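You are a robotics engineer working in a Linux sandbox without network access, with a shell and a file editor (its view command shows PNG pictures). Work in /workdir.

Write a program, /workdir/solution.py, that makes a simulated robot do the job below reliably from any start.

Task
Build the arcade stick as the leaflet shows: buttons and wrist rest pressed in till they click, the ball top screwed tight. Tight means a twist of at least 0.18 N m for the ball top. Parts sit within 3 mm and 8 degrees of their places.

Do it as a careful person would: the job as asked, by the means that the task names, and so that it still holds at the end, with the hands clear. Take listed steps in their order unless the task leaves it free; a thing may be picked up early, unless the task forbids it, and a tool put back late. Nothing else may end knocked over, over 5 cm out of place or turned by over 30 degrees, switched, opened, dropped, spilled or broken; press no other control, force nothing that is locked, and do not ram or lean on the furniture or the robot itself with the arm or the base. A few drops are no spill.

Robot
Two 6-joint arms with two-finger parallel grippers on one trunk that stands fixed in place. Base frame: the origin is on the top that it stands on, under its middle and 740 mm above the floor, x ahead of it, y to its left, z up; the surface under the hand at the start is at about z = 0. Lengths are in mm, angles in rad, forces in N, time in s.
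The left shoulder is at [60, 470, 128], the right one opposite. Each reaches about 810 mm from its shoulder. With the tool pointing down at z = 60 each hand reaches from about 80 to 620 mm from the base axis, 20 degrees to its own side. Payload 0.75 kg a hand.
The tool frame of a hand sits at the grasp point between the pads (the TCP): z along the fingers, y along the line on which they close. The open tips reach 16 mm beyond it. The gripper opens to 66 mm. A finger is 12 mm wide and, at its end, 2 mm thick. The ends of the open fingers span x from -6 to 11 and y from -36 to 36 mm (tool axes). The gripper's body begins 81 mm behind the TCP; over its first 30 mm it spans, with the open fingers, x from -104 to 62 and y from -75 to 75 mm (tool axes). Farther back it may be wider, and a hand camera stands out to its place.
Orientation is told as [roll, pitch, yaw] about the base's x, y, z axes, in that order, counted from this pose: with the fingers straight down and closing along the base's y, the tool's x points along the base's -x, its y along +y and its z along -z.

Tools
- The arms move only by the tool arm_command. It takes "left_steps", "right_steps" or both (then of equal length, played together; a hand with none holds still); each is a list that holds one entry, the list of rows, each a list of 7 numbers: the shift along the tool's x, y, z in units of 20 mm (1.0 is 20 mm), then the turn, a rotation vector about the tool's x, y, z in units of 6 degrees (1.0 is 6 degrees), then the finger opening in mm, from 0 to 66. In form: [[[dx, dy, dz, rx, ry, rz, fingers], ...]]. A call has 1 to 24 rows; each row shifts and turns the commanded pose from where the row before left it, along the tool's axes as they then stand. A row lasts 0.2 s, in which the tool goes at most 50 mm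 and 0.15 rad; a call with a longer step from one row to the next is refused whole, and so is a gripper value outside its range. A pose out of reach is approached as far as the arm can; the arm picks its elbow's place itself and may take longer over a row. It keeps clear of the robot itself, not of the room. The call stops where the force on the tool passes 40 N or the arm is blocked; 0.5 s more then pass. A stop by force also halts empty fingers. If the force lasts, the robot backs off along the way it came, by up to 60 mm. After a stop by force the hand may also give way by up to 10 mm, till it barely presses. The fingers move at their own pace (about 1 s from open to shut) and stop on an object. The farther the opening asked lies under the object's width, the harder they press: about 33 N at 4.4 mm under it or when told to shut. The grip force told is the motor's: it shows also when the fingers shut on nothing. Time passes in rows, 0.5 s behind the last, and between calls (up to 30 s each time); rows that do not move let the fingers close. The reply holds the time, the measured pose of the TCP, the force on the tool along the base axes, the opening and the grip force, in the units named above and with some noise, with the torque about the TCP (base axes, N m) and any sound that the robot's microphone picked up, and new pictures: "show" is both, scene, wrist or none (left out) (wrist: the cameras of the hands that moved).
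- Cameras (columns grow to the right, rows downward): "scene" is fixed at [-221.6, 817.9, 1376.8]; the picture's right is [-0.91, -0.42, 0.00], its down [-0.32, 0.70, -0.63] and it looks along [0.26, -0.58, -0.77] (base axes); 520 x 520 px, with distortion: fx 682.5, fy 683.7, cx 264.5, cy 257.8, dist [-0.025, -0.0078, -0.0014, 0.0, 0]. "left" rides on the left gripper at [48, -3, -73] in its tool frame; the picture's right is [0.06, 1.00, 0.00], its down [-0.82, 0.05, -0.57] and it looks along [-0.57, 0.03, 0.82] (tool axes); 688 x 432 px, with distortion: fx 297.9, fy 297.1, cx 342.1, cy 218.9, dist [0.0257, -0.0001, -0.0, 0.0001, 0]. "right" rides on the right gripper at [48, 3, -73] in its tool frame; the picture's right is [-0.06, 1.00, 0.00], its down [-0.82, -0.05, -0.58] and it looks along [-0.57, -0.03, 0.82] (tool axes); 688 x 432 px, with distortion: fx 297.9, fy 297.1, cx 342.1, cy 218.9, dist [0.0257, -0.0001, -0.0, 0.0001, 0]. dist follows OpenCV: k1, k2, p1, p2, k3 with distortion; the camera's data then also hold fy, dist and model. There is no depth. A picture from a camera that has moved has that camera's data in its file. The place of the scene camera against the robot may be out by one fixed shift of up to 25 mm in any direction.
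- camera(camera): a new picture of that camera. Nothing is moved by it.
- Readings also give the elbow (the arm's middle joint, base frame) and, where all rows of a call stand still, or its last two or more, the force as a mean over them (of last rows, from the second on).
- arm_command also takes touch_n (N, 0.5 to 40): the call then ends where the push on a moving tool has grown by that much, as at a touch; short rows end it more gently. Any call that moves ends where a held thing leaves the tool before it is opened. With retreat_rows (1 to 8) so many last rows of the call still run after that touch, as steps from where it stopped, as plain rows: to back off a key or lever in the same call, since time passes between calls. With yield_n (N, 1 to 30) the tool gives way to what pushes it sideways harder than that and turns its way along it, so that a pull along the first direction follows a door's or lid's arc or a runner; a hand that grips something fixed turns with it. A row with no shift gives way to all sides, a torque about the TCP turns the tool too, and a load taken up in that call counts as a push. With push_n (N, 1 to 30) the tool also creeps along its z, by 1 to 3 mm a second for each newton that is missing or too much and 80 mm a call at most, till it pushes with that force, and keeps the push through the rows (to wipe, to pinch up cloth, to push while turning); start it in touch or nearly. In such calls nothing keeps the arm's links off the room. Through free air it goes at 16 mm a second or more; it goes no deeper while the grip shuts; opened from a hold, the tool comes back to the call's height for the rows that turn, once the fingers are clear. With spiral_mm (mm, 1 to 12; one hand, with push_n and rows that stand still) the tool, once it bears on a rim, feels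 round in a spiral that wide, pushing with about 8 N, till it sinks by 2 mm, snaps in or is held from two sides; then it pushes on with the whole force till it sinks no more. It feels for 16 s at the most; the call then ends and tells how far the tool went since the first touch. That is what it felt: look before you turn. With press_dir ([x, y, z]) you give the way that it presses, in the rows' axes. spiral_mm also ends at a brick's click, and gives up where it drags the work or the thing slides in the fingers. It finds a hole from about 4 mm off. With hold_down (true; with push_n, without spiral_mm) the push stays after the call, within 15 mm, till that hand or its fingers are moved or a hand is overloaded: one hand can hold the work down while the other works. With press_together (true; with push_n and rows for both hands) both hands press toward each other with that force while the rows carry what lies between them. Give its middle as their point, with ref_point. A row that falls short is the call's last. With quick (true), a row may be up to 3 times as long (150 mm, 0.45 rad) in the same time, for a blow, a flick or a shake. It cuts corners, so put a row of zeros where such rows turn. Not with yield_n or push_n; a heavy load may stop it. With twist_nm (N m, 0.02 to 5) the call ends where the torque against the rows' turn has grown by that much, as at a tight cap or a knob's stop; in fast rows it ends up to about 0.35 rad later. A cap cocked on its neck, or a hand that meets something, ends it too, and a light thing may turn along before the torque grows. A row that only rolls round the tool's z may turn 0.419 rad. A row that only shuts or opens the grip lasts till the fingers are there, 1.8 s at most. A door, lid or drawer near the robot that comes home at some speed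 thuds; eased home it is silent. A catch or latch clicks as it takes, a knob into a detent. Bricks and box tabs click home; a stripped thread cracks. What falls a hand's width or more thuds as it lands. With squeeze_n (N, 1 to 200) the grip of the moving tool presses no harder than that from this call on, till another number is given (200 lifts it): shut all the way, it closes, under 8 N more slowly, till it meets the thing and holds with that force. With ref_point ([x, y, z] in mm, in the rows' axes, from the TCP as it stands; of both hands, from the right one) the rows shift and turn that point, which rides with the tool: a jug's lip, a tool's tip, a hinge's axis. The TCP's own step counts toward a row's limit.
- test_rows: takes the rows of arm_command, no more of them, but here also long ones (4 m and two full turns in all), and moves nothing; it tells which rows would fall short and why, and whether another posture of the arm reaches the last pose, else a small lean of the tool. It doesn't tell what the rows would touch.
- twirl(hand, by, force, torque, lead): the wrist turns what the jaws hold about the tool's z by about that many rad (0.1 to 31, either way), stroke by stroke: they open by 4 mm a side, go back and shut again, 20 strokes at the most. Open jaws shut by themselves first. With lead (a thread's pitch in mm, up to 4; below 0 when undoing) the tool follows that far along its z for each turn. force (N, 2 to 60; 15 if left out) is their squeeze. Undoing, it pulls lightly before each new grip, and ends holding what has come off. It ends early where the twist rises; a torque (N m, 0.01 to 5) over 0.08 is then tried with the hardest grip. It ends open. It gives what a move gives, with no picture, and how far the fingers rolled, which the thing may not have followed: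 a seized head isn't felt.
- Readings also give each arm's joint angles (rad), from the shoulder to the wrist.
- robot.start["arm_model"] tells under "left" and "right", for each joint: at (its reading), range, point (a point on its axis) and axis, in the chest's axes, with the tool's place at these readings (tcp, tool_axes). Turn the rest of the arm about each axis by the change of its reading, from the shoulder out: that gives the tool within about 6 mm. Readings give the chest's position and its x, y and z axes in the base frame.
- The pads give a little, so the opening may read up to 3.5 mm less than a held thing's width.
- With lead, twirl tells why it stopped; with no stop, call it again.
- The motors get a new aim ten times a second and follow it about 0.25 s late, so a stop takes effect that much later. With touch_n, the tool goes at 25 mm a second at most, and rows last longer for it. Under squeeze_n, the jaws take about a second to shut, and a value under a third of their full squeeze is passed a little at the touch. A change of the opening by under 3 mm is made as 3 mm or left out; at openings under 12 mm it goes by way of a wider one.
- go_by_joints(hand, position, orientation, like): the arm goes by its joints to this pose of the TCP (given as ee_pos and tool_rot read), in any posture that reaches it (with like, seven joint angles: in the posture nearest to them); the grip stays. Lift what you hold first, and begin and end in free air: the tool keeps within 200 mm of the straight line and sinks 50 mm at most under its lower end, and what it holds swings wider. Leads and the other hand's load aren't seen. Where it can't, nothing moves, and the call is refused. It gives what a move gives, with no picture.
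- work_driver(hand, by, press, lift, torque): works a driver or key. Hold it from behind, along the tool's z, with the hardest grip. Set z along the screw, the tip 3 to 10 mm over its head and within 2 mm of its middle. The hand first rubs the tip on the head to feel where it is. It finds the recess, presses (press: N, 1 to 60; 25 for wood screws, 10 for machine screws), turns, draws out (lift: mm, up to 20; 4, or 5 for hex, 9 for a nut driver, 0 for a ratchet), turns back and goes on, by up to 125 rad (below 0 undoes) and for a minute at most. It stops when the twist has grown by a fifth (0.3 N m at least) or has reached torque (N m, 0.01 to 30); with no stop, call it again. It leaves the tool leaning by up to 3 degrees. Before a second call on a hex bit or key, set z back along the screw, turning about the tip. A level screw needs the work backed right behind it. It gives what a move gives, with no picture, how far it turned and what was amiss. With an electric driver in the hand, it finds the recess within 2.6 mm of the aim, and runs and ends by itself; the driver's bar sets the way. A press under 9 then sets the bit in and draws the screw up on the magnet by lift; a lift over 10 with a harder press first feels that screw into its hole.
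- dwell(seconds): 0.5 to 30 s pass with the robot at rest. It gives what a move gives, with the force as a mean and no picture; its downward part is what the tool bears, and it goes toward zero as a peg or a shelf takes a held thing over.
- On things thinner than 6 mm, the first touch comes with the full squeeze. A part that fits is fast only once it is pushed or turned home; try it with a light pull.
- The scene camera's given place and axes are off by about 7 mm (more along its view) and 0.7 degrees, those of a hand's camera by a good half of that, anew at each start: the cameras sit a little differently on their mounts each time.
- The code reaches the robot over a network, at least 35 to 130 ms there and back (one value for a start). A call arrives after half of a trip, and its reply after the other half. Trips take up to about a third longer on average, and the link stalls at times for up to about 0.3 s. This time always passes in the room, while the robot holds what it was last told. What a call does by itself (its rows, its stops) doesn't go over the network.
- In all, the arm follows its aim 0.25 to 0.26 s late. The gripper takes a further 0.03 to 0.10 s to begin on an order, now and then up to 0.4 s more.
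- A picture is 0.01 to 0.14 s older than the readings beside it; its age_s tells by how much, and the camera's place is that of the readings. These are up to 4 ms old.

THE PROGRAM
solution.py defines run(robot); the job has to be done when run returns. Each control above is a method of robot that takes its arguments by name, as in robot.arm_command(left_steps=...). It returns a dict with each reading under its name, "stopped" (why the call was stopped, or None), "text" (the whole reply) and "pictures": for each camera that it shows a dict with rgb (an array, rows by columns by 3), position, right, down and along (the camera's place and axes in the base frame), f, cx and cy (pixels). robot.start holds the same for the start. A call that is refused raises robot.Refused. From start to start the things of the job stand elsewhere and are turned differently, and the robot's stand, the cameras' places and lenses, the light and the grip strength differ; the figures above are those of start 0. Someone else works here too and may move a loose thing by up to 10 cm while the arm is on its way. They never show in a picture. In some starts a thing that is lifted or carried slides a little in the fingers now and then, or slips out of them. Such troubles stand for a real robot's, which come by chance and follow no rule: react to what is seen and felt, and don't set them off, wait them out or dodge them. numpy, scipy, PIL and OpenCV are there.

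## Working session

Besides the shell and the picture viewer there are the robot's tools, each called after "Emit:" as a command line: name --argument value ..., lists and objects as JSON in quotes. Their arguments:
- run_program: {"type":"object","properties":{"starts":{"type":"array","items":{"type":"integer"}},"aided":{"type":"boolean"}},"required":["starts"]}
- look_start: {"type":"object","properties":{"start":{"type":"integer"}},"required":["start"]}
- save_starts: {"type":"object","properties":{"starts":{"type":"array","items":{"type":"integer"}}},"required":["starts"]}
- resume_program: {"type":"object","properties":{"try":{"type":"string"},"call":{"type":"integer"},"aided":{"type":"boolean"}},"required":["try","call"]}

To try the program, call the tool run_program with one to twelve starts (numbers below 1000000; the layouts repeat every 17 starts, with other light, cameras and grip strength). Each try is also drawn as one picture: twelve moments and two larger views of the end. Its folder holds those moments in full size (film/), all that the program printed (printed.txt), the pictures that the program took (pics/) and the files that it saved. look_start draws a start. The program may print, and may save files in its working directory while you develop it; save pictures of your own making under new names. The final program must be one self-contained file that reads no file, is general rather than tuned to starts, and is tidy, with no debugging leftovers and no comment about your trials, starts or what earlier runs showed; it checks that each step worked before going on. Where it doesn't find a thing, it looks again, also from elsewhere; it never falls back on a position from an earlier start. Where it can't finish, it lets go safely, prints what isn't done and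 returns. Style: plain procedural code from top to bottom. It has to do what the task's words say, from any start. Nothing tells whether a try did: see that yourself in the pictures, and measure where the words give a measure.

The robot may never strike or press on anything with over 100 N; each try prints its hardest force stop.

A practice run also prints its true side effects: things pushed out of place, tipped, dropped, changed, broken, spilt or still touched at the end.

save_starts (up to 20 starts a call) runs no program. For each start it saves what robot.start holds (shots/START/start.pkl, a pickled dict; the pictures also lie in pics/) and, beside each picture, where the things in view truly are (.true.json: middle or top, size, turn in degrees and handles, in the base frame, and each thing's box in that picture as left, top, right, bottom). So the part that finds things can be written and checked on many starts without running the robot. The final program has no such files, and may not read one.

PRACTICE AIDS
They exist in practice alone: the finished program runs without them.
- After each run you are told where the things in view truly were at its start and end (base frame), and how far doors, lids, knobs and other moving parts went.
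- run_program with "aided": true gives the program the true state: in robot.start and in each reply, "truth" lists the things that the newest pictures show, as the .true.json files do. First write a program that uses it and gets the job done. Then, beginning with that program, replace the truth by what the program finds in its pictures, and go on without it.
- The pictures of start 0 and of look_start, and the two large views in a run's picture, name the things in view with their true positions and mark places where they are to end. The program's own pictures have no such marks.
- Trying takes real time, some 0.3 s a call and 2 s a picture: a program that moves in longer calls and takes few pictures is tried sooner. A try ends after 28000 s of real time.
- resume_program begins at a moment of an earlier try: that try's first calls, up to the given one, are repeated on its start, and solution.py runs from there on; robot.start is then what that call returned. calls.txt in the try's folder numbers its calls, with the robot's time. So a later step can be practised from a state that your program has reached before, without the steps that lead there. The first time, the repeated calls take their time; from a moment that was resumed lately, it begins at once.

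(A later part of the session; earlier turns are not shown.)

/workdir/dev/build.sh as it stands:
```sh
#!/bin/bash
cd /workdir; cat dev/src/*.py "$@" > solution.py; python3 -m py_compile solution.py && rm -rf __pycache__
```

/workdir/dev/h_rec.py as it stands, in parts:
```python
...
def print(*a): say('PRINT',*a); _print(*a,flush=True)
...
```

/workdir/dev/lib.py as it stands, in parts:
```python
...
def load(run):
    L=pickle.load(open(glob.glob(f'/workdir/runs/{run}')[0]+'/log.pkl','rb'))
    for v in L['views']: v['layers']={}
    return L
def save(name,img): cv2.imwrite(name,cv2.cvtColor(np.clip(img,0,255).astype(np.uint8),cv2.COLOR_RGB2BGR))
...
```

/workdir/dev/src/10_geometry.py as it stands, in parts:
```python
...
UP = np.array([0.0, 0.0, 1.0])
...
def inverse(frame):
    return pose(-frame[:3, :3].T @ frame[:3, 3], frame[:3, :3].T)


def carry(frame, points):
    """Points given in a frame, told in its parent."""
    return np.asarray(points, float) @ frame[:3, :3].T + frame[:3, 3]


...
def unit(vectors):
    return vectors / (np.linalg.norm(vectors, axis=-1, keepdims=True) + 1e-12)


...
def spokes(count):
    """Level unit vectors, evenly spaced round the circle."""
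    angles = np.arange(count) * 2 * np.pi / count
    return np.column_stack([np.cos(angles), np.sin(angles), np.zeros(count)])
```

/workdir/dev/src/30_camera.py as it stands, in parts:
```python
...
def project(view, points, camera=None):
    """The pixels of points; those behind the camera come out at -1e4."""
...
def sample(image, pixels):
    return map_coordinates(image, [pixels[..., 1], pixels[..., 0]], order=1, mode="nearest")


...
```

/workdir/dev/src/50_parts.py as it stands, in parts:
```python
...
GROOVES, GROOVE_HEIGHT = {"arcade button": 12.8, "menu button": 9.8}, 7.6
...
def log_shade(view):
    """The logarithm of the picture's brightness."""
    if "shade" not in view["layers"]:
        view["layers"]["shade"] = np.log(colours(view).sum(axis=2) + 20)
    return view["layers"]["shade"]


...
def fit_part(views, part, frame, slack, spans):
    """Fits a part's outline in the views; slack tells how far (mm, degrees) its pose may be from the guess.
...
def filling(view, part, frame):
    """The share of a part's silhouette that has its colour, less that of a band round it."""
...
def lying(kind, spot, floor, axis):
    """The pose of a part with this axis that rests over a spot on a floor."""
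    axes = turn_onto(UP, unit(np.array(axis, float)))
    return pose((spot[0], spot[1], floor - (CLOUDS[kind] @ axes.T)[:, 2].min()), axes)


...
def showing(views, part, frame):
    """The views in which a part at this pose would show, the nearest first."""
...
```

```bash
cd /workdir; cat > dev/t32.py <<'P'
exec(open('/workdir/dev/lib.py').read())
np.set_printoptions(precision=3)
D=sum([pickle.load(open(f'/tmp/g{i}.pkl','rb')) for i in(1,2,3)],[])
R=np.arange(3,18.1,0.5)
def gr(d,pc=35):
    r=GROOVES[d['kind']]; s=d['sh'][d['near']>-0.2][:,(R>r-5.9)&(R<r+2.3)]
    dips=np.minimum(np.maximum.accumulate(s,axis=1),np.maximum.accumulate(s[:,::-1],axis=1)[:,::-1])-s
    return np.percentile(dips[:,5:].max(axis=1),pc)
for pc in(35,55):
  print('pc',pc)
  for col in('white','green','red','blue','yellow'):
    for lo,hi in((0,170),(170,270),(270,420)):
        for inv in(False,True):
            x=np.array([gr(d,pc) for d in D if d['col']==col and d['inv']==inv and lo<d['d']<=hi and d['ang']<50])
            if len(x): print(col,lo,hi,'inv' if inv else 'up ',len(x),np.percentile(x,(0,3,10,50,90,100)))
P
python3 dev/t32.py
```

```text
pc 35
white 0 170 up  29 [0.246 0.283 0.316 0.412 0.546 0.605]
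white 170 270 up  4 [0.171 0.177 0.191 0.249 0.266 0.268]
white 270 420 up  80 [0.005 0.022 0.031 0.13  0.272 0.613]
green 0 170 up  38 [0.242 0.247 0.29  0.39  0.551 0.769]
green 170 270 up  12 [0.13  0.156 0.212 0.27  0.393 0.423]
green 270 420 up  71 [0.133 0.144 0.178 0.238 0.4   0.598]
red 0 170 up  63 [0.096 0.16  0.183 0.284 0.4   0.598]
red 0 170 inv 6 [0.    0.    0.    0.002 0.014 0.023]
red 170 270 up  39 [0.082 0.127 0.21  0.3   0.463 0.59 ]
red 170 270 inv 2 [0. 0. 0. 0. 0. 0.]
red 270 420 up  209 [0.026 0.072 0.098 0.187 0.342 0.737]
red 270 420 inv 3 [0.    0.    0.    0.    0.02  0.024]
blue 0 170 up  77 [0.027 0.157 0.218 0.312 0.454 0.745]
blue 170 270 up  50 [0.02  0.032 0.051 0.331 0.479 0.64 ]
blue 270 420 up  204 [0.006 0.039 0.076 0.155 0.303 0.636]
yellow 0 170 up  70 [0.005 0.022 0.198 0.375 0.527 0.702]
yellow 0 170 inv 2 [0.    0.    0.    0.001 0.002 0.002]
yellow 170 270 up  52 [0.004 0.196 0.253 0.435 0.644 0.867]
yellow 170 270 inv 3 [0. 0. 0. 0. 0. 0.]
yellow 270 420 up  195 [0.003 0.056 0.086 0.173 0.316 0.799]
pc 55
white 0 170 up  29 [0.312 0.355 0.393 0.509 0.608 0.671]
white 170 270 up  4 [0.227 0.233 0.246 0.361 0.535 0.578]
white 270 420 up  80 [0.023 0.034 0.054 0.2   0.356 0.659]
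green 0 170 up  38 [0.394 0.395 0.406 0.558 0.708 1.073]
green 170 270 up  12 [0.221 0.223 0.238 0.462 0.581 0.626]
green 270 420 up  71 [0.15  0.166 0.203 0.329 0.617 0.745]
red 0 170 up  63 [0.206 0.23  0.26  0.413 0.577 0.868]
red 0 170 inv 6 [0.    0.    0.    0.005 0.036 0.047]
red 170 270 up  39 [0.144 0.259 0.296 0.503 0.655 0.804]
red 170 270 inv 2 [0. 0. 0. 0. 0. 0.]
red 270 420 up  209 [0.09  0.117 0.144 0.291 0.507 0.902]
red 270 420 inv 3 [0.    0.    0.001 0.004 0.043 0.053]
blue 0 170 up  77 [0.174 0.234 0.271 0.441 0.664 0.984]
blue 170 270 up  50 [0.13  0.155 0.217 0.548 0.743 0.961]
blue 270 420 up  204 [0.035 0.078 0.134 0.234 0.481 0.77 ]
yellow 0 170 up  70 [0.224 0.263 0.296 0.479 0.61  0.75 ]
yellow 0 170 inv 2 [0.    0.    0.001 0.003 0.006 0.006]
yellow 170 270 up  52 [0.25  0.287 0.339 0.528 0.787 0.99 ]
yellow 170 270 inv 3 [0.    0.    0.    0.002 0.019 0.023]
yellow 270 420 up  195 [0.057 0.078 0.115 0.232 0.442 0.825]
```

```bash
cd /workdir; cat > dev/t33.py <<'P'
exec(open('/workdir/dev/lib.py').read())
np.set_printoptions(precision=3)
out=[]
for run in sys.argv[2:]:
    L=load(run)
    for v in L['views']:
        if not v.get('truth'): continue
        for t in v['truth']:
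            if 'ball' not in t['name'] or t['centre'][2]>19: continue
            f=lying('ball top',t['centre'],0,UP); p={'kind':'ball top','colour':'red'}; v['blocks']=()
            d=np.linalg.norm(v['camera'][:3,3]-f[:3,3])
            if d>420 or not showing([v],p,f) or filling(v,p,f)<0.15: continue
            row=[d]
            for kind in('ball top','arcade button'):
                p={'kind':kind,'colour':'red'}; g=lying(kind,f[:3,3],0,UP)
                g=fit_part([v],p,g,(10,10,1.5,0,0,0),(14,10,7,4,2.5))[0]
                eye = carry(inverse(g), v["camera"][:3, 3])
                ways = spokes(36)[spokes(36) @ unit(eye * (1, 1, 0)) > -0.2]
                points = ways[:, None] * np.arange(7.0, 15.1, 0.5)[:, None] + GROOVE_HEIGHT * UP
                s = sample(log_shade(v), project(v, carry(g, points)).reshape(len(ways), -1, 2))
                dips=np.minimum(np.maximum.accumulate(s,axis=1),np.maximum.accumulate(s[:,::-1],axis=1)[:,::-1])-s
                row+=list(np.percentile(dips[:,5:].max(axis=1),(35,50,55)))
            out.append(row)
        v['layers']={}
np.save(sys.argv[1],out)
P
(python3 dev/t33.py /tmp/b1.npy 048_start171 046_start169 046_start170 047_start172 045_start154 040_start138 053_start206 045_start157 051_start192 047_start178 047_start179 & python3 dev/t33.py /tmp/b2.npy 048_start173 046_start174 046_start183 047_start175 045_start159 040_start139 041_start144 048_start180  051_start184 045_start167 040_start141 041_start147 ; wait); python3 - <<'P'
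import numpy as np
np.set_printoptions(precision=3,suppress=True)
X=np.vstack([np.load('/tmp/b1.npy'),np.load('/tmp/b2.npy')])
for lo,hi in((0,170),(170,270),(270,420)):
    x=X[(X[:,0]>lo)&(X[:,0]<=hi)]; print(lo,hi,len(x)); print(np.percentile(x[:,1:],(50,90,97,100),axis=0))
P
```

```text
0 170 85
[[0.009 0.017 0.02  0.013 0.022 0.024]
 [0.029 0.04  0.044 0.034 0.047 0.051]
 [0.042 0.05  0.053 0.043 0.061 0.07 ]
 [0.047 0.063 0.078 0.086 0.148 0.178]]
170 270 106
[[0.005 0.011 0.013 0.008 0.018 0.02 ]
 [0.021 0.034 0.051 0.033 0.052 0.062]
 [0.06  0.093 0.13  0.053 0.07  0.09 ]
 [0.094 0.143 0.163 0.112 0.162 0.187]]
270 420 220
[[0.    0.    0.    0.    0.003 0.007]
 [0.004 0.012 0.015 0.014 0.025 0.028]
 [0.015 0.032 0.037 0.027 0.041 0.047]
 [0.029 0.112 0.119 0.043 0.112 0.134]]
```

```bash
cd /workdir && ls dev dev/src && wc -l dev/src/*
```

```text
dev:
ball.pkl
base.py
build.sh
cal1.py
cal2.py
cal3.py
cal4.py
cal5.py
cal6.py
cal7.py
cal8.py
ed.py
h_case.py
h_drop.py
h_rec.py
h_survey.py
h_x.py
h_y.py
held.pkl
lib.py
mont.py
plain_035.py
plain_052.py
red.pkl
res.sh
sleeve.pkl
sol_024.py
src
src_051
sum.sh
t1.py
t10.py
t11.py
t12.py
t13.py
t14.py
t15.py
t16.py
t17.py
t18.py
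t19.py
t2.py
t20.py
t21.py
t22.py
t23.py
t24.py
t25.py
t26.py
t27.py
t28.py
t29.py
t3.py
t30.py
t31.py
t32.py
t33.py
t4.py
t5.py
t6.py
t7.py
t8.py
t9.py
t_find.py

dev/src:
10_geometry.py
20_arm.py
30_camera.py
40_case.py
50_parts.py
55_room.py
60_survey.py
70_handle.py
75_ball.py
80_build.py
85_screw.py
90_run.py
   108 dev/src/10_geometry.py
   252 dev/src/20_arm.py
   164 dev/src/30_camera.py
   177 dev/src/40_case.py
   410 dev/src/50_parts.py
   140 dev/src/55_room.py
   207 dev/src/60_survey.py
   318 dev/src/70_handle.py
    57 dev/src/75_ball.py
   185 dev/src/80_build.py
    90 dev/src/85_screw.py
   101 dev/src/90_run.py
  2209 total
```

```bash
cd /workdir && dev/build.sh && cmp solution.py dev/plain_052.py && echo same; cat dev/src/50_parts.py
```

```text
same
# ---------------------------------------------------------------- the parts

BALL = 17.2
# A part's frame lies in its middle with z up as it is built in. Round parts: (radius, z) along the outline.
PROFILES = {
    "arcade button": [(11.0, -12.2), (14.4, -11.4), (16.5, 4.0), (16.5, 6.7), (12.1, 11.1), (6.0, 12.2)],
    "menu button": [(8.0, -12.2), (11.4, -11.4), (13.5, 4.0), (13.5, 6.7), (9.1, 11.1), (4.0, 12.2)],
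    "sleeve": [(6.5, -13.4), (6.5, 13.4)],
    "dust disc": [(19.0, -1.0), (19.0, 1.0)],
    "ball top": [(BALL * np.cos(angle), max(BALL * np.sin(angle), -16.0)) for angle in np.radians(range(-85, 90, 10))],
}
CLOUDS = {kind: np.vstack([radius * spokes(60) + z * UP for radius, z in profile])
          for kind, profile in PROFILES.items()}
# The radius and the height of the dark line round a button's cap.
GROOVES, GROOVE_HEIGHT = {"arcade button": 12.8, "menu button": 9.8}, 7.6
REST_HALF = np.array([99.5, 14.5, 8.0])
BOARD_HALF = np.array([95.0, 28.0, 7.5])
PEG_SHOULDER, PEG_TOP, PEG_SPACING = 27.0, 34.0, 62.0
CLOUDS["wrist rest"] = np.array(list(product((-1, 1), repeat=3))) * REST_HALF
# Mixes of red, green and blue in which each colour stands out from wood and from the case.
MIXES = {"red": (0.75, -1, 0), "orange": (1, -1, 0), "yellow": (0.4, 0.5, -1.2), "green": (-1, 1.4, -0.4),
         "blue": (-0.8, 0, 1), "white": (-0.3, 0, 1), "black": (-0.5, -0.5, 0)}


def hull(kind, spacing=7):
    """Points on a part's surface."""
    if kind == "wrist rest":
        return np.array(list(product(np.linspace(-1, 1, 15), (-1, 1), (-1, 1)))) * REST_HALF
    return CLOUDS[kind][::spacing]


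def colour_mask(view, colour):
    """Mask of the pixels that have a colour."""
    image = colours(view)
    red, green, blue = image.transpose(2, 0, 1)
    total = red + green + blue + 20
    if colour == "white":
        bright = total > np.where(blue < 0.93 * red, 280, 520)
        return bright & (blue > 0.745 * red) & (green > 0.88 * red) & (blue < 1.1 * red)
    if colour == "black":
        return (total < 0.55 * cv2.morphologyEx(total, cv2.MORPH_CLOSE, np.ones((45, 45), np.uint8))) & (total < 200)
    return {"red": (red - np.maximum(green, blue) > 0.27 * total) & (green - blue < 0.09 * total),
            "orange": (red - green > 0.17 * total) & (green - blue > 0.07 * total),
            "yellow": (np.minimum(red, green) - blue > 0.21 * total) & (red - green < 0.17 * total),
            "green": green - np.maximum(red, blue) > 0.09 * total,
            "blue": blue - np.maximum(red, green) > 0.13 * total}[colour]


def layers(view, colour):
    """The picture in the colour's mix, the colour's mask and the mask of what the fingers leave clear."""
    if colour not in view["layers"]:
        clear = clear_of_fingers(view, 2)
        view["layers"][colour] = (colours(view) @ np.float32(MIXES[colour]), colour_mask(view, colour) & clear, clear)
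    return view["layers"][colour]


def log_shade(view):
    """The logarithm of the picture's brightness."""
    if "shade" not in view["layers"]:
        view["layers"]["shade"] = np.log(colours(view).sum(axis=2) + 20)
    return view["layers"]["shade"]


def rest_outline(view, frame):
    """Points of the wrist rest's orange pad that make its outline, and the direction of each edge."""
    arc = [(2.5 * np.cos(angle) - 2.5, 5.5 + 2.5 * np.sin(angle)) for angle in np.radians(np.arange(0, 91, 15))]
    shoulder, pad_half = np.array([(0.0, 0.5)] + arc), REST_HALF[:2] - (0.8, 0.4)
    points, tangents = [], []
    for across, along, count in ((1, 0, 22), (0, 1, 6)):
        for side, station in product((1, -1), np.linspace(-1, 1, count) * (REST_HALF[along] - 6)):
            section = np.zeros((len(shoulder), 3))
            section[:, along], section[:, across] = station, side * (pad_half[across] + shoulder[:, 0])
            section[:, 2] = shoulder[:, 1]
            points.append(section)
            tangents.append(np.cross(UP, side * np.eye(3)[across]))
    points = np.array(points)
    normals = edge_normals(view, carry(frame, points[:, -1]), -np.array(tangents) @ frame[:3, :3].T)[1]
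    reach = (project(view, carry(frame, points)).reshape(len(points), -1, 2) * normals[:, None]).sum(axis=2)
    return points[np.arange(len(points)), reach.argmax(axis=1)], normals


def outline(view, kind, frame):
    """Points of a part that make its outline in a view, and the outward normals there."""
    if kind == "wrist rest":
        return rest_outline(view, frame)
    cloud, normals = CLOUDS[kind], spokes(48)[:, :2]
    from_above = angle_between(view["camera"][:3, 3] - frame[:3, 3], frame[:3, 2]) < 1.15
    if kind in GROOVES and "held" not in view and from_above:
        # A button's sides lie in shade.
        cloud = cloud[cloud[:, 2] > 5]
    points = cloud[(project(view, carry(frame, cloud)) @ normals.T).argmax(axis=0)]
    if kind == "sleeve":
        flanks = np.flatnonzero(points[:, 2] != np.roll(points[:, 2], 1))
        points = np.vstack([points[::2]] + [points[flanks] * (1, 1, share) for share in np.linspace(-0.8, 0.8, 10)])
        normals = np.vstack([normals[::2]] + [normals[flanks]] * 10)
    return points, normals


def unblocked(view, points, colour=None):
    """Which points neither the case nor the wrist rest hides; black ones are also lost before the case's walls."""
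    result = np.ones(len(points), bool)
    for frame, half in view.get("blocks", ()):
        eye, ends = carry(inverse(frame), view["camera"][:3, 3]), carry(inverse(frame), points)
        crossings = np.array([(side * half - eye) / (ends - eye + 1e-9) for side in (-1, 1)])
        enter, leave = crossings.min(axis=0).max(axis=1), crossings.max(axis=0).min(axis=1)
        before = (1 - enter) * np.linalg.norm(ends - eye, axis=1) < 5
        if colour == "black" and half is not REST_HALF:
            before &= crossings.min(axis=0).argmax(axis=1) == 2
        result &= (enter > leave) | before | (np.abs(ends) < half).all(axis=1)
    return result


def cover(view, things):
    """Mask of the pixels that parts, given by kind and pose, cover."""
    mask = np.zeros(view["picture"]["rgb"].shape[:2], np.uint8)
    for kind, frame in things:
        pixels = project(view, carry(frame, hull(kind, 1) * (1 + 2 / np.abs(CLOUDS[kind]).max(axis=0))))
        if (pixels[:, 0] > -1e4).any():
            cv2.fillConvexPoly(mask, cv2.convexHull(pixels[pixels[:, 0] > -1e4].astype(np.int32)), 1)
    return mask > 0


def match_groove(view, kind, frame, offsets, clear):
    """Matches the near half of the dark line round a button's cap; gives the matched edges and how many points show."""
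    ways = spokes(48)[spokes(48) @ unit(carry(inverse(frame), view["camera"][:3, 3]) * (1, 1, 0)) > 0.1]
    points = GROOVES[kind] * ways + GROOVE_HEIGHT * UP
    pixels, normals = edge_normals(view, carry(frame, points), np.cross(ways, UP) @ frame[:3, :3].T)
    before, line, after = (sample(log_shade(view), pixels[:, None] + normals[:, None] * (offsets + by)[:, None])
                           for by in (-2.5, 0, 2.5))
    offset, depth = peaks((before + after) / 2 - line - np.abs(before - after) / 3, offsets)
    good = inside(clear, pixels) & (depth > 0.06)
    return (points[good], (pixels + normals * offset[:, None])[good], normals[good]), inside(clear, pixels).sum()


def match_colour(view, colour, frame, points, normals, offsets, clear):
    """Matches points of a part's outline to where its colour ends; gives the matched edges and how many points show."""
    pixels = project(view, carry(frame, points))
    offset, height = peaks(-rises(layers(view, colour)[0], pixels, normals, offsets), offsets)
    found = pixels + normals * offset[:, None]
    shown = inside(clear, pixels + normals) & inside(clear, pixels - normals)
    shown &= unblocked(view, carry(frame, points), colour)
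    good = shown & inside(clear, found + normals) & (height > 6)
    return (points[good], found[good], normals[good]), shown.sum()


def match_cap(view, part, frame, offsets, clear):
    """Matches the far half of a built-in button's outline, where no shade blurs it."""
    points, normals = (values[::2] for values in outline(view, part["kind"], frame))
    far = points @ unit(carry(inverse(frame), view["camera"][:3, 3]) * (1, 1, 0)) < 5
    return match_colour(view, part["colour"], frame, points[far], normals[far], offsets, clear)


def match_outline(view, part, frame, span):
    """Matches a part's outline, and a held button's groove too."""
    offsets, clear = np.arange(-span, span + 0.1, 0.5), layers(view, part["colour"])[2]
    edges, shown = match_colour(view, part["colour"], frame, *outline(view, part["kind"], frame), offsets, clear)
    if "held" in view and part["kind"] in GROOVES:
        line, count = match_groove(view, part["kind"], frame, offsets, clear)
        return joined(edges, line), shown + count
    return edges, shown


def fit_part(views, part, frame, slack, spans):
    """Fits a part's outline in the views; slack tells how far (mm, degrees) its pose may be from the guess.

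    Gives the pose and, for each view, how many points of the outline fit and how many show."""
    free, change = np.flatnonzero(slack), np.zeros(np.count_nonzero(slack))

    def placed(values):
        return nudged(frame, np.eye(6)[free].T @ values)

    for span in spans:
        matches = [match_outline(view, part, placed(change), span) for view in views]

        def errors(values):
            moved = placed(values)
            return np.concatenate([misses(view, edges, frame=moved) for view, (edges, _) in zip(views, matches)])

        change = robust_fit(errors, lambda values: 2 * values / np.array(slack)[free], change, max(span / 5, 0.5))
    return placed(change), np.array([((np.abs(misses(view, edges, frame=placed(change))) < 1.0).sum(), shown)
                                     for view, (edges, shown) in zip(views, matches)])


def filling(view, part, frame):
    """The share of a part's silhouette that has its colour, less that of a band round it."""
    _, mask, clear = layers(view, part["colour"])
    points, normals = outline(view, part["kind"], frame)
    shown = unblocked(view, carry(frame, points), part["colour"])
    pixels, normals, middle = project(view, carry(frame, points))[shown], normals[shown], project(view, frame[:3, 3])
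    inner = np.vstack([middle + share * (pixels - 1.5 * normals - middle) for share in (0.55, 0.7, 0.85)])
    shares = [inside(mask, spots).sum() / max(inside(clear, spots).sum(), 1) for spots in (inner, pixels + 4 * normals)]
    return shares[0] - shares[1]


def lying(kind, spot, floor, axis):
    """The pose of a part with this axis that rests over a spot on a floor."""
    axes = turn_onto(UP, unit(np.array(axis, float)))
    return pose((spot[0], spot[1], floor - (CLOUDS[kind] @ axes.T)[:, 2].min()), axes)


def has_heading(kind, frame):
    """Whether a resting part's outline changes as it turns on the table."""
    return kind == "wrist rest" or (kind != "ball top" and abs(frame[2, 2]) < 0.7)


def showing(views, part, frame):
    """The views in which a part at this pose would show, the nearest first."""
    spots = carry(frame, 8 * spokes(8))
    views = [view for view in views if np.mean(inside(layers(view, part["colour"])[2], project(view, spots), 6)
                                               & unblocked(view, spots)) > 0.6]
    if part["kind"] == "sleeve":
        # Seen nearly end on, the sleeve's glossy flank mirrors the table.
        aslant = [view for view in views if abs(unit(view["camera"][:3, 3] - frame[:3, 3]) @ frame[:3, 2]) < 0.93]
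        views = aslant or views
    return sorted(views, key=lambda view: np.linalg.norm(view["camera"][:3, 3] - frame[:3, 3]))[:4]


def groove(view, frame):
    """How much darker the line is where an arcade button's cap would meet its rim."""
    eye = carry(inverse(frame), view["camera"][:3, 3])
    ways = spokes(36)[spokes(36) @ unit(eye * (1, 1, 0)) > -0.2]
    points = ways[:, None] * np.arange(7.0, 15.1, 0.5)[:, None] + GROOVE_HEIGHT * UP
    shade = sample(log_shade(view), project(view, carry(frame, points)).reshape(len(ways), -1, 2))
    within, without = np.maximum.accumulate(shade, axis=1), np.maximum.accumulate(shade[:, ::-1], axis=1)[:, ::-1]
    dips = np.minimum(within, without) - shade
    return np.percentile(dips[:, 5:].max(axis=1), 35)


def judge(views, part, frame):
    """Fits a resting part from a guess of its pose; gives a mark for the fit, 1 at best, and the pose."""
    views = showing(views, part, frame)
    likely = [view for view in views if filling(view, part, frame) > 0.15]
    if len(likely) < max(1, min(2, len(views) - 1)):
        return 0.0, frame
    turns, marks = has_heading(part["kind"], frame), []
    slack = (10, 10, 0.2 if part["kind"] == "wrist rest" else 1.5, 0, 0, 20 * turns)
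    spans = (18, 12, 7, 4, 2.5) if part["kind"] == "sleeve" and turns else (7, 4, 2.5)
    frame = fit_part(likely, part, frame, slack, spans)[0]
    for view in likely:
        own, ((fit, shown),) = fit_part([view], part, frame, (2, 2, 0, 0, 0, turns), (3, 2))
        marks.append(fit / (shown + 3) * max(filling(view, part, own), 0) ** 0.5)
    mark = sum(sorted(marks)[-2:]) / min(len(views), 2)
    if part["colour"] == "red" and frame[2, 2] > 0.7:
        grooved = np.mean([min(groove(view, frame), 0.2) for view in likely]) > 0.055
        mark *= 1.0 if grooved == (part["kind"] == "arcade button") else 0.5
    return mark, frame


def blobs(world, view, part):
    """The middles of the patches in a view that have a part's colour and about its size."""
    mask = layers(view, part["colour"])[1].astype(np.uint8)
    if part["colour"] == "black":
        # The case's walls and the shade at their foot are black too.
        for ends in zip(BOX_CORNERS, np.roll(BOX_CORNERS, 1, axis=0)):
            wall = project(view, carry(world["case"], [*ends, *(1.05 * np.array(ends[::-1]) - CASE_TOP * UP)]))
            if (wall > -1e4).all():
                cv2.fillConvexPoly(mask, wall.astype(np.int32), 0)
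        mask = cv2.morphologyEx(mask, cv2.MORPH_CLOSE, np.ones((5, 5), np.uint8))
    mask = cv2.morphologyEx(mask, cv2.MORPH_OPEN, np.ones((3, 3), np.uint8))
    _, _, stats, middles = cv2.connectedComponentsWithStats(mask)
    reach = np.linalg.norm(at_height(view, middles, 15.0) - view["camera"][:3, 3], axis=1) / view["picture"]["f"]
    share = stats[:, cv2.CC_STAT_AREA] * reach ** 2 / np.ptp(CLOUDS[part["kind"]][:, 0]) ** 2
    return middles[1:][(share[1:] > 0.2) & (share[1:] < 6)]


def open_seats(world, part):
    """The poses in which a part would lie loose in the seats that fit it; the sleeve looks too much like the shaft."""
    return [world["case"] @ pose(other["seat"] + max(other["proud"], 0.5) * UP) for other in world["parts"]
            if other["kind"] == part["kind"] != "sleeve" and not other["built"]]


def beyond_edge(base, half, spot):
    """How far a spot lies outside the footprint of a box."""
    return (np.abs(carry(inverse(base), spot)[:2]) - half[:2]).max()


def floors_under(world, part, frame):
    """The heights that a part at about this pose may stand on: a seat, a peg, another thing or the table."""
    spot, foot, floors = frame[:3, 3], carry(frame, CLOUDS[part["kind"]])[:, 2].min(), [0.0]
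    for seat in open_seats(world, part):
        if np.linalg.norm(seat[:2, 3] - spot[:2]) < 5:
            return [carry(seat, CLOUDS[part["kind"]])[:, 2].min()]
    rest = world["rest"]
    bases = [(world["board"], BOARD_HALF, 10), (shifted(world["case"], -CASE_TOP / 2 * UP), CASE_BOX, 4),
             (world["case"] @ pose(rest["seat"]) if rest["built"] else rest["frame"], REST_HALF, 4)]
    for base, half, doubt in bases[:2 if part["kind"] == "wrist rest" else 3]:
        if base is not None and beyond_edge(base, half, spot) < doubt:
            floors = floors * int(beyond_edge(base, half, spot) > -doubt) + [base[2, 3] + half[2]]
    return floors + [PEG_SHOULDER] * int(part["kind"] == "dust disc" and abs(foot - PEG_SHOULDER) < 15)


def guesses(world, views, part, upset):
    """Poses that a part might have at the patches of its colour: upright, or upset."""
    kind, tried, axes = part["kind"], [], [UP]
    if upset and kind == "sleeve":
        axes += [*spokes(12)[:6]]
    if upset and kind in GROOVES:
        axes += [-UP, *spokes(12) + 0.12 * UP]
    floors = (0.0, 2 * REST_HALF[2], CASE_TOP) + (PEG_SHOULDER,) * (kind == "dust disc")
    for view, floor in product(views, floors):
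        for pixel, axis in product(blobs(world, view, part), axes):
            height = lying(kind, UP, floor, axis)[2, 3]
            spot = at_height(view, pixel, height)[0]
            frame = lying(kind, spot, floor, axis)
            if not within_job(world, spot) or all(abs(other - floor) > 5 for other in floors_under(world, part, frame)):
                continue
            if floor == CASE_TOP and at_seat(world, spot, part):
                continue
            if not any(np.linalg.norm(spot - other) < 5 and way is axis for other, way in tried):
                tried.append((spot, axis))
                yield frame


def at_seat(world, spot, part):
    """Whether a spot lies over a built-in part or, for a black part, over any of the case's dark hollows."""
    local = carry(inverse(world["case"]), spot)[:2]
    return any((np.abs(local - other["seat"][:2]) < (REST_HALF[:2] + 4 if other is world["rest"] else 15)).all()
               for other in world["parts"] if other["built"] or part["colour"] == "black")


def within_job(world, spot):
    """Whether a spot is in the arms' reach and clear of the leaflet and of other work."""
    column, row = np.round((spot[:2] - MAP_CORNER) / MAP_CELL).astype(int)
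    on_map = 0 <= row < MAP_SHAPE[0] and 0 <= column < MAP_SHAPE[1]
    return on_map and np.hypot(*spot[:2]) < 720 and world["clutter"][row, column] < 18


def candidates(world, views, part, upset):
    """Marks and poses of what looks like a part in the views."""
    if part["kind"] == "wrist rest":
        return [judge(views, part, frame) for floor in (0.0, CASE_TOP) for frame in [guess_rest(views, floor)]
                if (beyond_edge(world["case"], CASE_HALF, frame[:3, 3]) < 0) == (floor > 0)]
    begun = any(other["built"] or "last seen" in other for other in world["parts"])
    seats = open_seats(world, part) if upset and begun else []
    return [judge(views, part, frame) for frame in [*guesses(world, views, part, upset), *seats]]


def guess_rest(views, floor):
    """The likeliest pose of the wrist rest on a floor of this height."""
    seen, known = np.zeros((2, *MAP_SHAPE), np.float32)
    for view in views:
        mask, clear = level_map(view, layers(view, "orange")[1].astype(np.float32), floor + 13.0)
        seen, known = seen + mask * clear, known + clear
    return shifted(best_bar((seen - 0.3 * known) / (known + 0.2), REST_HALF), floor * UP)


def find_board(world, views):
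    """The pose of the peg board, whose wood is redder than the table's."""
    tint, known = np.zeros((2, *MAP_SHAPE), np.float32)
    for view in views:
        image, clear = level_map(view, colours(view), 2 * BOARD_HALF[2])
        red, green, blue = image.transpose(2, 0, 1) + 2
        clear &= (blue < 0.73 * red) & (blue > 0.35 * red) & (green > 0.74 * red) & (green > 50)
        tint, known = tint + clear * (red - green) / (red + green), known + clear
    tint /= known + 1e-3
    return best_bar(np.clip(tint - np.median(tint[known > 0]), 0, 0.035) * (world["clutter"] < 18), BOARD_HALF)


def best_bar(evidence, half):
    """The pose on the table at which a box of this half size covers the most evidence and has the least round it."""
    def bar(along, across):
        beyond = np.maximum(np.abs(along) - half[0], np.abs(across) - half[1])
        return [np.where(beyond < 0, 1.0, np.where(beyond < 15, -1.0, 0.0))]

    return shifted(best_placement([evidence], bar, 120, range(0, 180, 2))[1], half[2] * UP)


def list_parts():
    """The parts in the leaflet's order, each with its seat in the case's frame."""
    parts = [(f"{colour} {kind}", kind, colour, (*place, -4.0), f"hole {index}")
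             for index, (colour, place, radius) in enumerate(BUTTONS)
             for kind in ["arcade button" if radius > 13 else "menu button"]]
    parts += [("wrist rest", "wrist rest", "orange", RECESS + 4.0 * UP, "recess"),
              ("sleeve", "sleeve", "black", LEVER + 13.4 * UP, None),
              ("dust disc", "dust disc", "white", LEVER + 1.0 * UP, None),
              ("ball top", "ball top", "red", LEVER + 43.0 * UP, None)]
    return [{"name": name, "kind": kind, "colour": colour, "seat": np.array(seat, float), "edges": edges,
             "frame": None, "hold": None, "built": False, "blocked": [], "proud": 0.0}
            for name, kind, colour, seat, edges in parts]


def mark_blocks(world, views):
    """Notes in each view the boxes that may hide parts: the case and the loose wrist rest."""
    rest = world["rest"]["frame"]
    for view in views:
        view["blocks"] = [(shifted(world["case"], -CASE_TOP / 2 * UP), CASE_BOX)]
        view["blocks"] += [] if rest is None else [(rest, REST_HALF)]


def is_taken(world, colour, frame):
    """Whether a pose belongs to another part of this colour."""
    others = [part["frame"] for part in world["parts"] if part["colour"] == colour and part["frame"] is not None]
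    return any(np.linalg.norm(other[:3, 3] - frame[:3, 3]) < 24 for other in others)


def find_parts(world, views, wanted):
    """Gives the wanted parts that have no pose the poses that fit best in the views."""
    for rests, upset, least in ((True, False, 0.4), (False, False, 0.62), (False, True, 0.5)):
        mark_blocks(world, views)
        missing = [part for part in wanted if part["frame"] is None and (part["kind"] == "wrist rest") == rests]
        found = [(mark * (1.0 if frame[2, 2] > 0.7 else 0.85), kind, colour, frame)
                 for kind, colour in sorted({(part["kind"], part["colour"]) for part in missing})
                 for mark, frame in candidates(world, views, {"kind": kind, "colour": colour}, upset)]
        for mark, kind, colour, frame in sorted(found, key=lambda entry: -entry[0]):
            takers = [part for part in missing
                      if part["frame"] is None and (part["kind"], part["colour"]) == (kind, colour)]
            if mark > least and takers and not is_taken(world, colour, frame):
                takers[0]["frame"] = frame
                if kind == "dust disc" and abs(frame[2, 3] - PEG_SHOULDER) < 5:
                    world["board"][:2, 3] = frame[:2, 3]
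```

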